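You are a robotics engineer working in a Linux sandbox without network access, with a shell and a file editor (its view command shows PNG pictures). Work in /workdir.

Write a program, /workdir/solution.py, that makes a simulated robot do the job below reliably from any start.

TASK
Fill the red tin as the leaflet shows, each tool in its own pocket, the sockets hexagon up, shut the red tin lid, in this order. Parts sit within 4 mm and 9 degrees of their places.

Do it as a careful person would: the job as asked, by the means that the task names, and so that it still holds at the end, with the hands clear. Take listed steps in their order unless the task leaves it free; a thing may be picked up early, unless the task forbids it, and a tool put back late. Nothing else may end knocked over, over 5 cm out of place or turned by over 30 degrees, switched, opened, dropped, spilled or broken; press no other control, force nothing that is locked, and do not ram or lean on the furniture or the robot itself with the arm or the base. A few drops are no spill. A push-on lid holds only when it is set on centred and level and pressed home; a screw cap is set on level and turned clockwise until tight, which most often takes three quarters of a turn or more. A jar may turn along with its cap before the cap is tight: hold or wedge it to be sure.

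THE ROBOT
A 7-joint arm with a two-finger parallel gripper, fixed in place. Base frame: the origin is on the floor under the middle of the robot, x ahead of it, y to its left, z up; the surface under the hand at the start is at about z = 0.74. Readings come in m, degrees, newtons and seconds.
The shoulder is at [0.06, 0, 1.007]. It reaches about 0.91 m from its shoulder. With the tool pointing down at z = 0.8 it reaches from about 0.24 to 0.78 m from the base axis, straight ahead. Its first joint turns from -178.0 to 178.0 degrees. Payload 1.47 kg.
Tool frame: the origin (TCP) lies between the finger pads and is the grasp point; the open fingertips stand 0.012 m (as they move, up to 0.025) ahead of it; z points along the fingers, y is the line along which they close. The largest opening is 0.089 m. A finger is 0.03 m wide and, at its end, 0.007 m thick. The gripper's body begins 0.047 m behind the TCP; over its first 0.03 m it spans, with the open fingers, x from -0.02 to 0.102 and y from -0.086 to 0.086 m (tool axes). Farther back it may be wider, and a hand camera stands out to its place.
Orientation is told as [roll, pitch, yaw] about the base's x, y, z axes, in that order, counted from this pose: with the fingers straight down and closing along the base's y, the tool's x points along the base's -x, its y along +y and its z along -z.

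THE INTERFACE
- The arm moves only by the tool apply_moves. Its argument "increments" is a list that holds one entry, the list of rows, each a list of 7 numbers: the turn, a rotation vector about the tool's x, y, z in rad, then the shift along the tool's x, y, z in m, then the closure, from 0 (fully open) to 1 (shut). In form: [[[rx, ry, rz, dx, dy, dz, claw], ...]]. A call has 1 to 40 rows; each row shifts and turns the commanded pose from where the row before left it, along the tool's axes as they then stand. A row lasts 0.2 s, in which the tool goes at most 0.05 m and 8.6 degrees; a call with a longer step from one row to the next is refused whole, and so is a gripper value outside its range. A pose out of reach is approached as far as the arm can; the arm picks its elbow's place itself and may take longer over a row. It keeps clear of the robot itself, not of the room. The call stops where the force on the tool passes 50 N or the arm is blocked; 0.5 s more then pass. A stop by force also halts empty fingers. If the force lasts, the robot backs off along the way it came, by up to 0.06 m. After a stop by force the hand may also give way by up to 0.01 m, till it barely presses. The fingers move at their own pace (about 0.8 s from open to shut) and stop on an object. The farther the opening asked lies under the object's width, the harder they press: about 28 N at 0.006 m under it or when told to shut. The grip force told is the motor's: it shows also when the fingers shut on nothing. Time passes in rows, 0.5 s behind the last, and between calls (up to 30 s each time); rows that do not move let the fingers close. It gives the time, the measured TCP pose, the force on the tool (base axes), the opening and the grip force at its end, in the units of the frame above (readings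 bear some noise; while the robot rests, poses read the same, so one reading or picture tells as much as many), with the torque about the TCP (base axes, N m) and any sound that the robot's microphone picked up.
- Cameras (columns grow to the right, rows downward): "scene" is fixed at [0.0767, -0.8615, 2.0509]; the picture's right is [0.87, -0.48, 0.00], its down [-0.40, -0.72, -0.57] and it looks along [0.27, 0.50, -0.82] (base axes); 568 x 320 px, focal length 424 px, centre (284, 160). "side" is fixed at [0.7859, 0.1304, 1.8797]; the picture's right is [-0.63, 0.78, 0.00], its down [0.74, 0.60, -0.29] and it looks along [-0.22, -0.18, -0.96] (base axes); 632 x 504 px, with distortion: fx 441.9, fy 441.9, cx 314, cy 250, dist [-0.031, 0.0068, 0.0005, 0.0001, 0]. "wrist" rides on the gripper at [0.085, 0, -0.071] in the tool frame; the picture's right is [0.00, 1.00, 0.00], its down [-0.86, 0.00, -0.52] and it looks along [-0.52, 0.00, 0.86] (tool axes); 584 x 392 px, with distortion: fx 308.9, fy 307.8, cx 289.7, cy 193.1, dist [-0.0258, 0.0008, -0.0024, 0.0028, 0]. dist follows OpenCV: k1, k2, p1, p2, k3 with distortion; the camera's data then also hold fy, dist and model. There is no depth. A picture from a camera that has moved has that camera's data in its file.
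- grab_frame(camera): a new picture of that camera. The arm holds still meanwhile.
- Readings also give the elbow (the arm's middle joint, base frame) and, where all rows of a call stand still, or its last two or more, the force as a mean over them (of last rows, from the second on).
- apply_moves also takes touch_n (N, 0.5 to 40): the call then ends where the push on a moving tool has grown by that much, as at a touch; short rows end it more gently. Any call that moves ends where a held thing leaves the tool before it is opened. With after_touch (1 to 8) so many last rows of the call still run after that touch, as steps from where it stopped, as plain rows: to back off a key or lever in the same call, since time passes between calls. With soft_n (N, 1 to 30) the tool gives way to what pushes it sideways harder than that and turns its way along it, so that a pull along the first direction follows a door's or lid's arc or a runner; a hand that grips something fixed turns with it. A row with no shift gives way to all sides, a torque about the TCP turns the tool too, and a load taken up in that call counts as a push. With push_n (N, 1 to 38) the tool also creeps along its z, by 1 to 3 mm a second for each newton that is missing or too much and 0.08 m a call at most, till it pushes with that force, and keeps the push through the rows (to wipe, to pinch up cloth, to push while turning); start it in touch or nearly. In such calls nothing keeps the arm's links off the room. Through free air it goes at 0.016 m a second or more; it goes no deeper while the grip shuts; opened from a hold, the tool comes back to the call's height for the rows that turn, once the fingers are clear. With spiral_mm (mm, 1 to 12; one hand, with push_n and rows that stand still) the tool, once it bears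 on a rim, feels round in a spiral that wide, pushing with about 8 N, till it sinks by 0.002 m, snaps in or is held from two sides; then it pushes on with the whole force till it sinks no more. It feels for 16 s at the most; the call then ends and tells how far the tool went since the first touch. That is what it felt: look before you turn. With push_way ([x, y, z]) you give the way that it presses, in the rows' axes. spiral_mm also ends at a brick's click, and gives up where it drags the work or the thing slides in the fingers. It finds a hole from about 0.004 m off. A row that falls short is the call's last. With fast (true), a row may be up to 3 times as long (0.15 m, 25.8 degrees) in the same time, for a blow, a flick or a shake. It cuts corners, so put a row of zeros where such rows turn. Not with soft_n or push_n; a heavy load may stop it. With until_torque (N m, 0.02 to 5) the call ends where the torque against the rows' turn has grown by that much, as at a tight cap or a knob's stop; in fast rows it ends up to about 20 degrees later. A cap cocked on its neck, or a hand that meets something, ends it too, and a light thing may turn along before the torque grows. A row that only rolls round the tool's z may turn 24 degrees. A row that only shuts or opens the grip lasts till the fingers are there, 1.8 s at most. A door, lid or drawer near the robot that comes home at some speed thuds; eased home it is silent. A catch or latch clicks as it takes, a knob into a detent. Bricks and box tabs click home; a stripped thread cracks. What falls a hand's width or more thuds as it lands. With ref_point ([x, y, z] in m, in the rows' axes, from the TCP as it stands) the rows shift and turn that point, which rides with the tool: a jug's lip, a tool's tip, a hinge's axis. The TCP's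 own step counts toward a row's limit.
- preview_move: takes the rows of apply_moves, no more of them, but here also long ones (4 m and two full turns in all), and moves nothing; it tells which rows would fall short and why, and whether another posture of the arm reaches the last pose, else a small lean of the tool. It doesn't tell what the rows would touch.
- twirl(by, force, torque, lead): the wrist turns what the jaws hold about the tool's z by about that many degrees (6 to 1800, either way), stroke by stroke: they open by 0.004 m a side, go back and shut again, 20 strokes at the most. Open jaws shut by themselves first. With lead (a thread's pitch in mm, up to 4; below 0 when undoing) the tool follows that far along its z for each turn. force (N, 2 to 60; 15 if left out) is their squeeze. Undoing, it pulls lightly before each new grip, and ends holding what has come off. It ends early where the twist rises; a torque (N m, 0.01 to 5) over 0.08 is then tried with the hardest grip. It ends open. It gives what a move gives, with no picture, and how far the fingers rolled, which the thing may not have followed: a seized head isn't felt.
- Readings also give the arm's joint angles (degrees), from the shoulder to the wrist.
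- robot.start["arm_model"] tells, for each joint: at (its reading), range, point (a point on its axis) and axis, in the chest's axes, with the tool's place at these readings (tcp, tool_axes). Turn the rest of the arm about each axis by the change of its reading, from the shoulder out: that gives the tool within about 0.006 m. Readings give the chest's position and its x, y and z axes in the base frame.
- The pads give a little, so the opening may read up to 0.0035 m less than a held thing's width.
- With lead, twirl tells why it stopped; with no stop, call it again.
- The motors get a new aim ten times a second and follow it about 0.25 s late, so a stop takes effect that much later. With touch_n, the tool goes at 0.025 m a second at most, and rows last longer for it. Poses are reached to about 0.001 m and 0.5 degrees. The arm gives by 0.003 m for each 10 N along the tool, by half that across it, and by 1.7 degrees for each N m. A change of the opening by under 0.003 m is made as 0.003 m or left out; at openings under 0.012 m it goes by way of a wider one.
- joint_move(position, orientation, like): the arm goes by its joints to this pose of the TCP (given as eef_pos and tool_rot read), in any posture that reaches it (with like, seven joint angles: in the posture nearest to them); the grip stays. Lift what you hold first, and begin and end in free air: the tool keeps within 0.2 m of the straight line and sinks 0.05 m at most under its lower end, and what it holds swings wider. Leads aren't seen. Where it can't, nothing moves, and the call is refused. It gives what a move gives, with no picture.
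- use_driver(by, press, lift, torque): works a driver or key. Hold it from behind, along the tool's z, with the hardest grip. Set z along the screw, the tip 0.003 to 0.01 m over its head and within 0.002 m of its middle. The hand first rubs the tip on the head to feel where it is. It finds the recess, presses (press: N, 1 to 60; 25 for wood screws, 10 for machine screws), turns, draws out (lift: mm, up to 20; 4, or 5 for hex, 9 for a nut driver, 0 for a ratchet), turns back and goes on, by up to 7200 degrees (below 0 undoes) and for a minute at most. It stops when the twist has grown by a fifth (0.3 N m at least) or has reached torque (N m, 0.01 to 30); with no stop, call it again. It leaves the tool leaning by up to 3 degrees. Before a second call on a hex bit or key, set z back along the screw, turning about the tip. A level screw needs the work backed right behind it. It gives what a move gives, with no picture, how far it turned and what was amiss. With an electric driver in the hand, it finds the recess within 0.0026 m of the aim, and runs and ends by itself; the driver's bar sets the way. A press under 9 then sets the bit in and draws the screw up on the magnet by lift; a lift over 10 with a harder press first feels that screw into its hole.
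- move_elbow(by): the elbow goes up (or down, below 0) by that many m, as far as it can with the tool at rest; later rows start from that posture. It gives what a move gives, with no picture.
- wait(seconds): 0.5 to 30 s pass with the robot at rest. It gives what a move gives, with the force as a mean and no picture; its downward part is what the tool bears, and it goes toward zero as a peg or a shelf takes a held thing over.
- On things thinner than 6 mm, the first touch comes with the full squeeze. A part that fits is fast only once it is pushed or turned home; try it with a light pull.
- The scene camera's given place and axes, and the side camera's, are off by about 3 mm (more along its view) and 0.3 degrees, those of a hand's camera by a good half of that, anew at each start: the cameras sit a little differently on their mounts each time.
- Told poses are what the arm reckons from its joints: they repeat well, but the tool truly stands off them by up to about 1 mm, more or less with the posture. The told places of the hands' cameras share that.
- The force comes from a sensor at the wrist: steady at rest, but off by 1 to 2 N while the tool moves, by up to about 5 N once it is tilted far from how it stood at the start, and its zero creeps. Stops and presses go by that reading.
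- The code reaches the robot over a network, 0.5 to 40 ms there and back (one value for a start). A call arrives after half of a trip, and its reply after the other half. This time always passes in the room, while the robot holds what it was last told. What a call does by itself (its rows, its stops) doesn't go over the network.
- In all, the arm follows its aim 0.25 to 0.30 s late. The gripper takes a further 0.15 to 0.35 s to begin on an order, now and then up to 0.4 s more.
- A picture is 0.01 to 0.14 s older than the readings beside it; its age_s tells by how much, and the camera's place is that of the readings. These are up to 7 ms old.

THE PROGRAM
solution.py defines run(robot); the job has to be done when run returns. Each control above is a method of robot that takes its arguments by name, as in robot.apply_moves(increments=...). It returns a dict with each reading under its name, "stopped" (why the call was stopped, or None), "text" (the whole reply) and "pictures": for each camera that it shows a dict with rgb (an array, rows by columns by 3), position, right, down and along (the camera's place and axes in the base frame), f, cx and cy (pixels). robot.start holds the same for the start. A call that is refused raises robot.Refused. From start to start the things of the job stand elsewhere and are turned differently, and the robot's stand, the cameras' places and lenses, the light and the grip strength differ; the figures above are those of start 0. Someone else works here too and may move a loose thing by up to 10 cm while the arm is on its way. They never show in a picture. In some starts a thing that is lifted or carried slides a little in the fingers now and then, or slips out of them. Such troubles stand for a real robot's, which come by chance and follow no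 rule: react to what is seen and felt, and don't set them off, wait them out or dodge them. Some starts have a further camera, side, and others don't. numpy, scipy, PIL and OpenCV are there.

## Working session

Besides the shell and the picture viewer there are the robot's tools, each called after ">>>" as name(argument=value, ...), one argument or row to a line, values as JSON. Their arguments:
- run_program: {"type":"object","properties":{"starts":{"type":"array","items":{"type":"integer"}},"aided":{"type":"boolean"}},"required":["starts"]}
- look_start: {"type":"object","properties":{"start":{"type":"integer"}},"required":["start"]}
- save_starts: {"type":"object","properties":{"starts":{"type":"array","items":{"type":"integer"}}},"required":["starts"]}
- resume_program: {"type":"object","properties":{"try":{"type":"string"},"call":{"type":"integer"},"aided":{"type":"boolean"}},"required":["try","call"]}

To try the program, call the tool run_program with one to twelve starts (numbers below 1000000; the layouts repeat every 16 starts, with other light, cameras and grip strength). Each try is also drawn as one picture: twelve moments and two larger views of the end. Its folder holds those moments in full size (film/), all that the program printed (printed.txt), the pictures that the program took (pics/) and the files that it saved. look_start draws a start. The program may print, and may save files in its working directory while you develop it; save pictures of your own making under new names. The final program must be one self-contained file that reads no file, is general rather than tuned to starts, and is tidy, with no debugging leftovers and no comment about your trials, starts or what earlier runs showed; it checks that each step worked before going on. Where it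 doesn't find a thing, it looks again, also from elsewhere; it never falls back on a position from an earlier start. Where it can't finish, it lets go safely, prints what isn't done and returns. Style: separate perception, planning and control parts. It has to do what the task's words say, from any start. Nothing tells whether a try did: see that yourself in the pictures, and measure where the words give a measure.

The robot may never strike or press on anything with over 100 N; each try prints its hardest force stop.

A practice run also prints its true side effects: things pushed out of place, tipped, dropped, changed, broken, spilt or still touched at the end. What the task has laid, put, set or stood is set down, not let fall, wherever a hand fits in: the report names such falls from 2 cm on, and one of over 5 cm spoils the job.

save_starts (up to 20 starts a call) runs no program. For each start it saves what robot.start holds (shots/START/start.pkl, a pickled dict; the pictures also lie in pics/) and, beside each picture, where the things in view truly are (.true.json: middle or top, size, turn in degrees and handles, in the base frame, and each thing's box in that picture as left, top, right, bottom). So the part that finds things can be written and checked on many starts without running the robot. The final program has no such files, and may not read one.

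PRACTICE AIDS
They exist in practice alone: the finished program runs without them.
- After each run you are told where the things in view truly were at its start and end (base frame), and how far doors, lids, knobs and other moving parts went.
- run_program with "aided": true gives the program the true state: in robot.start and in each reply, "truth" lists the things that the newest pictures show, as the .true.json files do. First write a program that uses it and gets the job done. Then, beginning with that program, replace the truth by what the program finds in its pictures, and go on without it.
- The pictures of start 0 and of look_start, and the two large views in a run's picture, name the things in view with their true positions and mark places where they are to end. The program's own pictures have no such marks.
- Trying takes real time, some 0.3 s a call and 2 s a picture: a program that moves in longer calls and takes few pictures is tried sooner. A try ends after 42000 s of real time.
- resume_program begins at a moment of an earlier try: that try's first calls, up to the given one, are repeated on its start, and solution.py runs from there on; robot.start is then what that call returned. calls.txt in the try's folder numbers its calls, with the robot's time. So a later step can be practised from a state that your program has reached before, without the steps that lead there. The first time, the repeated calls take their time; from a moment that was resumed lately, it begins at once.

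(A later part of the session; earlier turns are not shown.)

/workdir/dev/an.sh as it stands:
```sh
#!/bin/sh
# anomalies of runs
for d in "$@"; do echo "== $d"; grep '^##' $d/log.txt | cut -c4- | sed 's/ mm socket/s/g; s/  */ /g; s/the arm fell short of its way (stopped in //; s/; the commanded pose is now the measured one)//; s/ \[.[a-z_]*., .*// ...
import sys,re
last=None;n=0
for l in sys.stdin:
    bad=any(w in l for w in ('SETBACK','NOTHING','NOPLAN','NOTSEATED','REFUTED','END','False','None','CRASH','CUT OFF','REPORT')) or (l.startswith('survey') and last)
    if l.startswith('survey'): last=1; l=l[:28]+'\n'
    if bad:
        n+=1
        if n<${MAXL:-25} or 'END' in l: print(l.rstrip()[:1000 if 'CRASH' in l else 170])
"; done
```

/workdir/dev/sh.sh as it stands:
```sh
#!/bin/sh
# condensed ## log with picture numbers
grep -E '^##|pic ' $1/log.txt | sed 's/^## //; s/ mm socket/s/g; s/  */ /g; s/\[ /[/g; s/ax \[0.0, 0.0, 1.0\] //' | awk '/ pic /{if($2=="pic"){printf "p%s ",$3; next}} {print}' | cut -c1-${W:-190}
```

>>> run_program(
  starts=[160,161,162,163,164,165,166,167],
)

```text
start 160: the program ran to its end; ended at 1722 s after 898 calls; force stops 0; side effects: none; picture: runs/031_start160/film.png
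truly, at the start (base frame, m): twenty-two millimetre chrome socket middle [0.747, 0.106, 0.767], turned -126.0 degrees; nineteen millimetre chrome socket middle [0.411, -0.107, 0.755], turned -107.0 degrees; seventeen millimetre chrome socket middle [0.51, -0.003, 0.767], turned -30.0 degrees; fifteen millimetre chrome socket middle [0.628, -0.056, 0.767], turned 8.0 degrees; fourteen millimetre chrome socket middle [0.452, 0.172, 0.755], turned -54.0 degrees; thirteen millimetre chrome socket middle [0.519, 0.152, 0.749], turned -180.0 degrees; twelve millimetre chrome socket middle [0.659, 0.023, 0.767], turned -32.0 degrees; eleven millimetre chrome socket middle [0.726, -0.052, 0.767], turned -166.0 degrees; ten millimetre chrome socket middle [0.474, 0.043, 0.767], turned -7.0 degrees; red cross bit middle [0.692, -0.017, 0.769], turned -90.0 degrees; yellow hex bit middle [0.692, 0.103, 0.769], turned -90.0 degrees; green star bit middle [0.692, 0.013, 0.769], turned -90.0 degrees; blue flat bit middle [0.692, -0.047, 0.769], turned -90.0 degrees; orange square bit middle [0.692, 0.043, 0.769], turned -90.0 degrees; white triangle bit middle [0.692, 0.073, 0.769], turned -90.0 degrees; large knurled ratchet middle [0.581, -0.432, 0.771], turned 0.0 degrees
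truly, at the end (base frame, m): twenty-two millimetre chrome socket middle [0.614, -0.112, 0.772], turned -142.0 degrees; nineteen millimetre chrome socket middle [0.613, -0.15, 0.772], turned -107.0 degrees; seventeen millimetre chrome socket middle [0.613, -0.185, 0.772], turned -31.0 degrees; fifteen millimetre chrome socket middle [0.614, -0.216, 0.772], turned -7.0 degrees; fourteen millimetre chrome socket middle [0.613, -0.247, 0.772], turned -66.0 degrees; thirteen millimetre chrome socket middle [0.613, -0.277, 0.772], turned 179.0 degrees; twelve millimetre chrome socket middle [0.613, -0.304, 0.772], turned -122.0 degrees; eleven millimetre chrome socket middle [0.613, -0.332, 0.772], turned -166.0 degrees; ten millimetre chrome socket middle [0.613, -0.358, 0.772], turned -7.0 degrees; large knurled ratchet middle [0.57, -0.189, 0.775], turned -90.0 degrees; small knurled ratchet middle [0.535, -0.168, 0.776], turned 90.0 degrees; long chrome extension middle [0.504, -0.172, 0.769], turned -90.0 degrees; short chrome extension middle [0.503, -0.311, 0.769], turned -90.0 degrees; red tin lid middle [0.555, -0.232, 0.791], turned to -0.0 degrees (shut 0.0, open 130.0); red tin middle [0.555, -0.232, 0.762], turned -90.0 degrees; grey work board middle [0.617, -0.232, 0.752], turned -90.0 degrees
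truly, parts that move: red tin lid turns from 0 (shut) to 130 (open) degrees: 130 at the start, -0 to 130 on the way, -0 at the end

start 161: the program ran to its end; ended at 1751 s after 922 calls; force stops 0; side effects: none; picture: runs/031_start161/film.png
truly, at the start (base frame, m): twenty-two millimetre chrome socket middle [0.633, 0.149, 0.767], turned 73.0 degrees; nineteen millimetre chrome socket middle [0.421, 0.204, 0.755], turned -83.0 degrees; seventeen millimetre chrome socket middle [0.421, 0.091, 0.755], turned -4.0 degrees; fifteen millimetre chrome socket middle [0.724, 0.073, 0.767], turned 16.0 degrees; fourteen millimetre chrome socket middle [0.487, 0.253, 0.75], turned 179.0 degrees; thirteen millimetre chrome socket middle [0.559, 0.135, 0.767], turned -90.0 degrees; twelve millimetre chrome socket middle [0.592, 0.207, 0.767], turned -18.0 degrees; eleven millimetre chrome socket middle [0.596, 0.059, 0.767], turned -138.0 degrees; ten millimetre chrome socket middle [0.487, 0.157, 0.767], turned -166.0 degrees; red cross bit middle [0.692, 0.083, 0.769], turned -90.0 degrees; yellow hex bit middle [0.692, 0.203, 0.769], turned -90.0 degrees; green star bit middle [0.692, 0.113, 0.769], turned -90.0 degrees; blue flat bit middle [0.692, 0.053, 0.769], turned -90.0 degrees; orange square bit middle [0.692, 0.143, 0.769], turned -90.0 degrees; white triangle bit middle [0.692, 0.173, 0.769], turned -90.0 degrees; large knurled ratchet middle [0.581, -0.332, 0.771], turned 0.0 degrees
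truly, at the end (base frame, m): twenty-two millimetre chrome socket middle [0.614, -0.012, 0.772], turned 73.0 degrees; nineteen millimetre chrome socket middle [0.613, -0.05, 0.772], turned -70.0 degrees; seventeen millimetre chrome socket middle [0.614, -0.085, 0.772], turned -4.0 degrees; fifteen millimetre chrome socket middle [0.613, -0.117, 0.772], turned -14.0 degrees; fourteen millimetre chrome socket middle [0.614, -0.148, 0.772], turned 50.0 degrees; thirteen millimetre chrome socket middle [0.613, -0.177, 0.772], turned -84.0 degrees; twelve millimetre chrome socket middle [0.614, -0.204, 0.772], turned -18.0 degrees; eleven millimetre chrome socket middle [0.613, -0.232, 0.772], turned -139.0 degrees; ten millimetre chrome socket middle [0.614, -0.258, 0.772], turned -165.0 degrees; large knurled ratchet middle [0.57, -0.089, 0.775], turned -90.0 degrees; small knurled ratchet middle [0.536, -0.068, 0.776], turned 90.0 degrees; long chrome extension middle [0.504, -0.073, 0.769], turned -90.0 degrees; short chrome extension middle [0.504, -0.212, 0.769], turned -89.0 degrees; red tin lid middle [0.555, -0.132, 0.791], turned to -0.0 degrees (shut 0.0, open 130.0); red tin middle [0.555, -0.132, 0.762], turned -90.0 degrees; grey work board middle [0.617, -0.132, 0.752], turned -90.0 degrees
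truly, parts that move: red tin lid turns from 0 (shut) to 130 (open) degrees: 130 at the start, -0 to 130 on the way, -0 at the end

start 162: the program ran to its end; ended at 1274 s after 670 calls; force stops 0; side effects: none; picture: runs/031_start162/film.png
truly, at the start (base frame, m): twenty-two millimetre chrome socket middle [0.631, 0.206, 0.767], turned -59.0 degrees; nineteen millimetre chrome socket middle [0.525, 0.125, 0.767], turned -113.0 degrees; seventeen millimetre chrome socket middle [0.591, 0.13, 0.767], turned 104.0 degrees; fifteen millimetre chrome socket middle [0.648, 0.114, 0.767], turned -88.0 degrees; fourteen millimetre chrome socket middle [0.531, 0.224, 0.767], turned -4.0 degrees; thirteen millimetre chrome socket middle [0.473, 0.092, 0.755], turned -111.0 degrees; twelve millimetre chrome socket middle [0.621, 0.307, 0.749], turned 1.0 degrees; eleven millimetre chrome socket middle [0.704, 0.097, 0.767], turned -13.0 degrees; ten millimetre chrome socket middle [0.492, 0.314, 0.755], turned -153.0 degrees; red cross bit middle [0.742, 0.133, 0.769], turned -90.0 degrees; yellow hex bit middle [0.742, 0.253, 0.769], turned -90.0 degrees; green star bit middle [0.742, 0.163, 0.769], turned -90.0 degrees; blue flat bit middle [0.742, 0.103, 0.769], turned -90.0 degrees; orange square bit middle [0.742, 0.193, 0.769], turned -90.0 degrees; white triangle bit middle [0.742, 0.223, 0.769], turned -90.0 degrees; large knurled ratchet middle [0.631, -0.282, 0.771], turned 0.0 degrees
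truly, at the end (base frame, m): twenty-two millimetre chrome socket middle [0.663, 0.038, 0.772], turned -61.0 degrees; nineteen millimetre chrome socket middle [0.664, 0.0, 0.772], turned -114.0 degrees; seventeen millimetre chrome socket middle [0.663, -0.034, 0.772], turned 104.0 degrees; fifteen millimetre chrome socket middle [0.663, -0.066, 0.772], turned -88.0 degrees; fourteen millimetre chrome socket middle [0.663, -0.098, 0.772], turned -4.0 degrees; thirteen millimetre chrome socket middle [0.664, -0.127, 0.772], turned -111.0 degrees; twelve millimetre chrome socket middle [0.664, -0.154, 0.772], turned 156.0 degrees; eleven millimetre chrome socket middle [0.663, -0.181, 0.772], turned -28.0 degrees; ten millimetre chrome socket middle [0.663, -0.208, 0.772], turned -154.0 degrees; large knurled ratchet middle [0.619, -0.038, 0.775], turned -90.0 degrees; small knurled ratchet middle [0.586, -0.019, 0.776], turned 90.0 degrees; long chrome extension middle [0.554, -0.023, 0.769], turned -90.0 degrees; short chrome extension middle [0.553, -0.162, 0.769], turned -91.0 degrees; red tin lid middle [0.605, -0.082, 0.791], turned to -0.0 degrees (shut 0.0, open 130.0); red tin middle [0.605, -0.082, 0.762], turned -90.0 degrees; grey work board middle [0.667, -0.082, 0.752], turned -90.0 degrees
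truly, parts that move: red tin lid turns from 0 (shut) to 130 (open) degrees: 130 at the start, -0 to 130 on the way, -0 at the end

start 163: the program ran to its end; ended at 1379 s after 712 calls; force stops 0; side effects: none; picture: runs/031_start163/film.png
truly, at the start (base frame, m): twenty-two millimetre chrome socket middle [0.747, 0.088, 0.767], turned -70.0 degrees; nineteen millimetre chrome socket middle [0.42, -0.037, 0.753], turned 95.0 degrees; seventeen millimetre chrome socket middle [0.421, 0.078, 0.755], turned 146.0 degrees; fifteen millimetre chrome socket middle [0.638, 0.03, 0.767], turned 134.0 degrees; fourteen millimetre chrome socket middle [0.508, 0.096, 0.767], turned 11.0 degrees; thirteen millimetre chrome socket middle [0.524, -0.003, 0.767], turned -128.0 degrees; twelve millimetre chrome socket middle [0.751, 0.188, 0.755], turned 66.0 degrees; eleven millimetre chrome socket middle [0.659, -0.018, 0.767], turned 33.0 degrees; ten millimetre chrome socket middle [0.482, 0.21, 0.755], turned -173.0 degrees; red cross bit middle [0.692, 0.033, 0.769], turned -90.0 degrees; yellow hex bit middle [0.692, 0.153, 0.769], turned -90.0 degrees; green star bit middle [0.692, 0.063, 0.769], turned -90.0 degrees; blue flat bit middle [0.692, 0.003, 0.769], turned -90.0 degrees; orange square bit middle [0.692, 0.093, 0.769], turned -90.0 degrees; white triangle bit middle [0.692, 0.123, 0.769], turned -90.0 degrees; large knurled ratchet middle [0.581, -0.382, 0.771], turned 0.0 degrees
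truly, at the end (base frame, m): twenty-two millimetre chrome socket middle [0.614, -0.062, 0.772], turned -85.0 degrees; nineteen millimetre chrome socket middle [0.614, -0.1, 0.772], turned 29.0 degrees; seventeen millimetre chrome socket middle [0.614, -0.135, 0.772], turned 146.0 degrees; fifteen millimetre chrome socket middle [0.613, -0.167, 0.772], turned 134.0 degrees; fourteen millimetre chrome socket middle [0.612, -0.198, 0.772], turned 11.0 degrees; thirteen millimetre chrome socket middle [0.613, -0.226, 0.772], turned -114.0 degrees; twelve millimetre chrome socket middle [0.613, -0.255, 0.772], turned 81.0 degrees; eleven millimetre chrome socket middle [0.613, -0.282, 0.772], turned 33.0 degrees; ten millimetre chrome socket middle [0.613, -0.308, 0.772], turned 173.0 degrees; large knurled ratchet middle [0.57, -0.139, 0.775], turned -90.0 degrees; small knurled ratchet middle [0.536, -0.118, 0.776], turned 90.0 degrees; long chrome extension middle [0.503, -0.122, 0.769], turned -90.0 degrees; short chrome extension middle [0.504, -0.262, 0.769], turned -89.0 degrees; red tin lid middle [0.555, -0.182, 0.791], turned to -0.0 degrees (shut 0.0, open 130.0); red tin middle [0.555, -0.182, 0.762], turned -90.0 degrees; grey work board middle [0.617, -0.182, 0.752], turned -90.0 degrees
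truly, parts that move: red tin lid turns from 0 (shut) to 130 (open) degrees: 130 at the start, -0 to 130 on the way, -0 at the end

start 164: the program ran to its end; ended at 1566 s after 820 calls; force stops 0; side effects: none; picture: runs/031_start164/film.png
truly, at the start (base frame, m): twenty-two millimetre chrome socket middle [0.782, 0.086, 0.767], turned -90.0 degrees; nineteen millimetre chrome socket middle [0.575, 0.209, 0.753], turned 179.0 degrees; seventeen millimetre chrome socket middle [0.493, 0.058, 0.755], turned 153.0 degrees; fifteen millimetre chrome socket middle [0.776, -0.011, 0.767], turned -169.0 degrees; fourteen millimetre chrome socket middle [0.499, 0.226, 0.755], turned 171.0 degrees; thirteen millimetre chrome socket middle [0.475, 0.144, 0.755], turned -125.0 degrees; twelve millimetre chrome socket middle [0.659, 0.048, 0.767], turned 79.0 degrees; eleven millimetre chrome socket middle [0.616, -0.004, 0.767], turned -103.0 degrees; ten millimetre chrome socket middle [0.509, 0.123, 0.767], turned 6.0 degrees; red cross bit middle [0.742, 0.033, 0.769], turned -90.0 degrees; yellow hex bit middle [0.742, 0.153, 0.769], turned -90.0 degrees; green star bit middle [0.742, 0.063, 0.769], turned -90.0 degrees; blue flat bit middle [0.742, 0.003, 0.769], turned -90.0 degrees; orange square bit middle [0.742, 0.093, 0.769], turned -90.0 degrees; white triangle bit middle [0.742, 0.123, 0.769], turned -90.0 degrees; large knurled ratchet middle [0.631, -0.382, 0.771], turned 0.0 degrees
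truly, at the end (base frame, m): twenty-two millimetre chrome socket middle [0.663, -0.062, 0.772], turned -75.0 degrees; nineteen millimetre chrome socket middle [0.663, -0.1, 0.772], turned 156.0 degrees; seventeen millimetre chrome socket middle [0.663, -0.135, 0.772], turned 154.0 degrees; fifteen millimetre chrome socket middle [0.664, -0.167, 0.772], turned -169.0 degrees; fourteen millimetre chrome socket middle [0.663, -0.197, 0.772], turned 171.0 degrees; thirteen millimetre chrome socket middle [0.664, -0.227, 0.772], turned -169.0 degrees; twelve millimetre chrome socket middle [0.662, -0.254, 0.772], turned 79.0 degrees; eleven millimetre chrome socket middle [0.663, -0.282, 0.772], turned -89.0 degrees; ten millimetre chrome socket middle [0.664, -0.308, 0.772], turned 6.0 degrees; large knurled ratchet middle [0.62, -0.138, 0.775], turned -90.0 degrees; small knurled ratchet middle [0.586, -0.117, 0.776], turned 90.0 degrees; long chrome extension middle [0.554, -0.121, 0.769], turned -90.0 degrees; short chrome extension middle [0.553, -0.261, 0.769], turned -90.0 degrees; red tin lid middle [0.605, -0.182, 0.791], turned to -0.0 degrees (shut 0.0, open 130.0); red tin middle [0.605, -0.182, 0.762], turned -90.0 degrees; grey work board middle [0.667, -0.182, 0.752], turned -90.0 degrees
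truly, parts that move: red tin lid turns from 0 (shut) to 130 (open) degrees: 130 at the start, -0 to 130 on the way, -0 at the end

start 165: the program ran to its end; ended at 1562 s after 840 calls; force stops 0; side effects: none; picture: runs/031_start165/film.png
truly, at the start (base frame, m): twenty-two millimetre chrome socket middle [0.747, 0.115, 0.767], turned -102.0 degrees; nineteen millimetre chrome socket middle [0.428, 0.092, 0.755], turned 122.0 degrees; seventeen millimetre chrome socket middle [0.408, 0.036, 0.755], turned 173.0 degrees; fifteen millimetre chrome socket middle [0.637, 0.051, 0.767], turned 34.0 degrees; fourteen millimetre chrome socket middle [0.427, 0.176, 0.755], turned 33.0 degrees; thirteen millimetre chrome socket middle [0.531, 0.123, 0.767], turned -173.0 degrees; twelve millimetre chrome socket middle [0.673, 0.258, 0.749], turned -1.0 degrees; eleven millimetre chrome socket middle [0.59, 0.036, 0.767], turned 178.0 degrees; ten millimetre chrome socket middle [0.499, 0.135, 0.767], turned -90.0 degrees; yellow hex bit middle [0.692, 0.203, 0.769], turned -90.0 degrees; green star bit middle [0.692, 0.113, 0.769], turned -90.0 degrees; orange square bit middle [0.692, 0.143, 0.769], turned -90.0 degrees; white triangle bit middle [0.692, 0.173, 0.769], turned -90.0 degrees; large knurled ratchet middle [0.581, -0.332, 0.771], turned 0.0 degrees; small knurled ratchet middle [0.569, -0.384, 0.772], turned 0.0 degrees; long chrome extension middle [0.567, -0.427, 0.765], turned 0.0 degrees
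truly, at the end (base frame, m): twenty-two millimetre chrome socket middle [0.613, -0.012, 0.772], turned -117.0 degrees; nineteen millimetre chrome socket middle [0.613, -0.05, 0.772], turned 121.0 degrees; seventeen millimetre chrome socket middle [0.613, -0.084, 0.772], turned 173.0 degrees; fifteen millimetre chrome socket middle [0.614, -0.117, 0.772], turned 34.0 degrees; fourteen millimetre chrome socket middle [0.613, -0.147, 0.772], turned 33.0 degrees; thirteen millimetre chrome socket middle [0.613, -0.176, 0.772], turned 112.0 degrees; twelve millimetre chrome socket middle [0.613, -0.205, 0.772], turned 109.0 degrees; eleven millimetre chrome socket middle [0.613, -0.232, 0.772], turned 133.0 degrees; ten millimetre chrome socket middle [0.613, -0.258, 0.772], turned -82.0 degrees; large knurled ratchet middle [0.57, -0.088, 0.775], turned -90.0 degrees; small knurled ratchet middle [0.536, -0.068, 0.776], turned 90.0 degrees; long chrome extension middle [0.504, -0.072, 0.769], turned -90.0 degrees; short chrome extension middle [0.504, -0.211, 0.769], turned -90.0 degrees; red tin lid middle [0.555, -0.132, 0.791], turned to -0.0 degrees (shut 0.0, open 130.0); red tin middle [0.555, -0.132, 0.762], turned -90.0 degrees; grey work board middle [0.617, -0.132, 0.752], turned -90.0 degrees
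truly, parts that move: red tin lid turns from 0 (shut) to 130 (open) degrees: 130 at the start, -0 to 130 on the way, -0 at the end

start 166: the program ran to its end; ended at 1310 s after 700 calls; force stops 0; side effects: none; picture: runs/031_start166/film.png
truly, at the start (base frame, m): twenty-two millimetre chrome socket middle [0.748, 0.286, 0.767], turned 51.0 degrees; nineteen millimetre chrome socket middle [0.533, 0.232, 0.767], turned -72.0 degrees; seventeen millimetre chrome socket middle [0.42, 0.168, 0.755], turned -32.0 degrees; fifteen millimetre chrome socket middle [0.594, 0.168, 0.767], turned -82.0 degrees; fourteen millimetre chrome socket middle [0.471, 0.301, 0.767], turned 33.0 degrees; thirteen millimetre chrome socket middle [0.52, 0.344, 0.755], turned -50.0 degrees; twelve millimetre chrome socket middle [0.658, 0.201, 0.767], turned 88.0 degrees; eleven millimetre chrome socket middle [0.731, 0.182, 0.767], turned 117.0 degrees; ten millimetre chrome socket middle [0.434, 0.258, 0.755], turned 83.0 degrees; red cross bit middle [0.692, 0.183, 0.769], turned -90.0 degrees; yellow hex bit middle [0.692, 0.303, 0.769], turned -90.0 degrees; green star bit middle [0.692, 0.213, 0.769], turned -90.0 degrees; blue flat bit middle [0.692, 0.153, 0.769], turned -90.0 degrees; orange square bit middle [0.692, 0.243, 0.769], turned -90.0 degrees; white triangle bit middle [0.692, 0.273, 0.769], turned -90.0 degrees; large knurled ratchet middle [0.581, -0.232, 0.771], turned 0.0 degrees
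truly, at the end (base frame, m): twenty-two millimetre chrome socket middle [0.613, 0.088, 0.772], turned 65.0 degrees; nineteen millimetre chrome socket middle [0.613, 0.05, 0.772], turned -72.0 degrees; seventeen millimetre chrome socket middle [0.613, 0.016, 0.772], turned -32.0 degrees; fifteen millimetre chrome socket middle [0.613, -0.016, 0.772], turned -81.0 degrees; fourteen millimetre chrome socket middle [0.612, -0.047, 0.772], turned 33.0 degrees; thirteen millimetre chrome socket middle [0.613, -0.076, 0.772], turned -50.0 degrees; twelve millimetre chrome socket middle [0.613, -0.104, 0.772], turned -2.0 degrees; eleven millimetre chrome socket middle [0.72, 0.114, 0.767], turned 115.0 degrees; ten millimetre chrome socket middle [0.613, -0.158, 0.772], turned 84.0 degrees; blue flat bit middle [0.539, -0.109, 0.774], turned -90.0 degrees; orange square bit middle [0.539, -0.134, 0.774], turned -90.0 degrees; white triangle bit middle [0.539, -0.157, 0.774], turned -91.0 degrees; large knurled ratchet middle [0.57, 0.012, 0.775], turned -90.0 degrees; small knurled ratchet middle [0.535, 0.032, 0.776], turned 90.0 degrees; long chrome extension middle [0.503, 0.029, 0.769], turned -90.0 degrees; short chrome extension middle [0.504, -0.112, 0.769], turned -90.0 degrees
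truly, parts that move: red tin lid turns from 0 (shut) to 130 (open) degrees: 130 at the start, 130 to 130 on the way, 130 at the end
Not in the tin: 11 mm socket
The lid is not shut.

start 167: the program ran to its end; ended at 1198 s after 646 calls; force stops 0; side effects: none; picture: runs/031_start167/film.png
truly, at the start (base frame, m): twenty-two millimetre chrome socket middle [0.612, 0.208, 0.767], turned -54.0 degrees; nineteen millimetre chrome socket middle [0.538, 0.21, 0.767], turned 92.0 degrees; seventeen millimetre chrome socket middle [0.552, 0.266, 0.767], turned 83.0 degrees; fifteen millimetre chrome socket middle [0.749, 0.083, 0.767], turned 15.0 degrees; fourteen millimetre chrome socket middle [0.446, 0.283, 0.755], turned -30.0 degrees; thirteen millimetre chrome socket middle [0.434, -0.031, 0.755], turned 144.0 degrees; twelve millimetre chrome socket middle [0.75, 0.173, 0.767], turned 23.0 degrees; eleven millimetre chrome socket middle [0.583, 0.096, 0.767], turned -32.0 degrees; ten millimetre chrome socket middle [0.484, 0.3, 0.755], turned -120.0 degrees; red cross bit middle [0.692, 0.133, 0.769], turned -90.0 degrees; yellow hex bit middle [0.692, 0.253, 0.769], turned -90.0 degrees; green star bit middle [0.692, 0.163, 0.769], turned -90.0 degrees; blue flat bit middle [0.692, 0.103, 0.769], turned -90.0 degrees; orange square bit middle [0.692, 0.193, 0.769], turned -90.0 degrees; white triangle bit middle [0.692, 0.223, 0.769], turned -90.0 degrees; large knurled ratchet middle [0.581, -0.282, 0.771], turned 0.0 degrees
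truly, at the end (base frame, m): twenty-two millimetre chrome socket middle [0.613, 0.038, 0.772], turned -54.0 degrees; nineteen millimetre chrome socket middle [0.613, 0.0, 0.772], turned 92.0 degrees; seventeen millimetre chrome socket middle [0.613, -0.034, 0.772], turned 83.0 degrees; fifteen millimetre chrome socket middle [0.613, -0.067, 0.772], turned 15.0 degrees; fourteen millimetre chrome socket middle [0.613, -0.098, 0.772], turned 15.0 degrees; thirteen millimetre chrome socket middle [0.613, -0.127, 0.772], turned 144.0 degrees; twelve millimetre chrome socket middle [0.613, -0.155, 0.772], turned 40.0 degrees; eleven millimetre chrome socket middle [0.613, -0.182, 0.772], turned -62.0 degrees; ten millimetre chrome socket middle [0.612, -0.208, 0.772], turned -120.0 degrees; large knurled ratchet middle [0.57, -0.039, 0.775], turned -90.0 degrees; small knurled ratchet middle [0.535, -0.018, 0.776], turned 90.0 degrees; long chrome extension middle [0.504, -0.022, 0.769], turned -90.0 degrees; short chrome extension middle [0.503, -0.162, 0.769], turned -89.0 degrees; red tin lid middle [0.555, -0.082, 0.791], turned to -0.0 degrees (shut 0.0, open 130.0); red tin middle [0.555, -0.082, 0.762], turned -90.0 degrees; grey work board middle [0.617, -0.082, 0.752], turned -90.0 degrees
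truly, parts that move: red tin lid turns from 0 (shut) to 130 (open) degrees: 130 at the start, -0 to 130 on the way, -0 at the end
```

```bash
cd /workdir && MAXL=16 dev/an.sh runs/031*
```

```text
== runs/031_start160
SETBACK 22mmsocke row 15: the held thing left the tool call 125 pic 50
survey 19 loose, 19 missing,
SETBACK 13mmsocke the tool does not go into its pocket call 425 pic 124
in_its_seat NOTSEATED checkseat 13s [57.9 -44.8 3. ] ax [0.0, 0.0, 1.0]
END 898 calls 231 pics 1722.0 s
== runs/031_start161
SETBACK 19mmsocke row 8: the held thing left the tool call 164 pic 58
survey 18 loose, 18 missing,
SETBACK longexten row 4: the held thing left the tool call 669 pic 192
survey 2 loose, 2 missing, r
in_its_seat NOTSEATED checkseat short extension [-51.9 -79.5 -0.3] ax [0.0, 1.0, 0.0]
survey 1 loose, 1 missing, r
END 922 calls 258 pics 1750.7 s
== runs/031_start162
END 670 calls 175 pics 1274.2 s
== runs/031_start163
END 712 calls 184 pics 1378.8 s
== runs/031_start164
SETBACK yellowbit row 17: the held thing left the tool call 415 pic 116
in_its_seat NOTSEATED checkseat yellow bit [16. -102. 5.] ax [0.0, 0.0, 1.0]
survey 10 loose, 9 missing,
study 4 views NOTHING at [98.5 -144.9 -1.2]
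END 820 calls 221 pics 1566.0 s
== runs/031_start165
SETBACK yellowbit row 17: the held thing left the tool call 409 pic 117
in_its_seat NOTSEATED checkseat yellow bit [16. -102. 5.] ax [0.0, 0.0, 1.0]
survey 9 loose, 9 missing, r
plan_step NOPLAN red bit [39.2 -81.8 3.6] ax [0.65, -0.75, -0.08]
END 840 calls 222 pics 1562.0 s
== runs/031_start166
confirm REFUTED 11s [176.2 214.2 -2.3] ax [0.0, 0.0, 1.0] 14.2/0.3
SETBACK 11mmsocke the tool is no longer where it was seen call 283 pic 86
study 3 views NOTHING at [176.2 214.2 -2.3]
survey 12 loose, 12 missing,
plan_step NOPLAN 11s [165.1 146.4 -2.3] ax [0.0, 0.0, 1.0] (9s)
plan_step NOPLAN 11s [165.1 146.4 -2.3] ax [0.0, 0.0, 1.0] (9s)
in_its_seat NOTSEATED checkseat 11s [57.9 -100. 3. ] ax [0.0, 0.0, 1.0]
survey 1 loose, 1 missing, r
plan_step NOPLAN 11s [165.1 146.5 -2.3] ax [0.0, 0.0, 1.0] (6s)
plan_step NOPLAN 11s [165.1 146.5 -2.3] ax [0.0, 0.0, 1.0] (6s)
in_its_seat NOTSEATED checkseat 11s [57.9 -100. 3. ] ax [0.0, 0.0, 1.0]
END 700 calls 202 pics 1310.4 s
== runs/031_start167
END 646 calls 174 pics 1198.0 s
```

```bash
cd /workdir && W=200 dev/sh.sh runs/031_start166 | grep -n -i -E '11s|survey|END' | head -60
```

```text
4:p7 p8 p9 p10 p11 p12 p13 p14 p15 p16 p17 p18 p19 p20 p21 survey 19 loose, 19 missing, rough: large rat[25 -199]; long exte[12 -294]; small rat[14 -252]; 22 mm soc[193 319]; short ext[-151 -304]; 11 mm
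7:p28 p29 p30 study 3 views 11s [176.2 214.2 -2.3] 13.6/1.3 14.4/0.1 14.2/0.3 
52:plan_step SEAT 11s pick [-45. 0. 0.] place [-90. 0. 0.] w 17.1 o 29.1 goal [57.9 -100. 3. ] 
53:p86 confirm REFUTED 11s [176.2 214.2 -2.3] 14.2/0.3 
56:p90 p91 p92 p93 p94 p95 p96 p97 p98 p99 p100 p101 p102 p103 p104 survey 12 loose, 12 missing, rough: large rat[25 -199]; long exte[12 -294]; small rat[14 -252]; short ext[-151 -304]; red bit[137 335];
58:plan_step NOPLAN 11s [165.1 146.4 -2.3] (9s)
64:plan_step NOPLAN 11s [165.1 146.4 -2.3] (9s)
132:p177 p178 in_its_seat NOTSEATED checkseat 11s [57.9 -100. 3. ] 
148:p181 p182 p183 p184 p185 p186 p187 p188 p189 p190 p191 p192 p193 p194 p195 survey 1 loose, 1 missing, rough: 11 mm soc[165 145] (5s)
150:plan_step NOPLAN 11s [165.1 146.5 -2.3] (6s)
151:plan_step NOPLAN 11s [165.1 146.5 -2.3] (6s)
155:p199 p200 in_its_seat NOTSEATED checkseat 11s [57.9 -100. 3. ] 
172:END 700 calls 202 pics 1310.4 s
```

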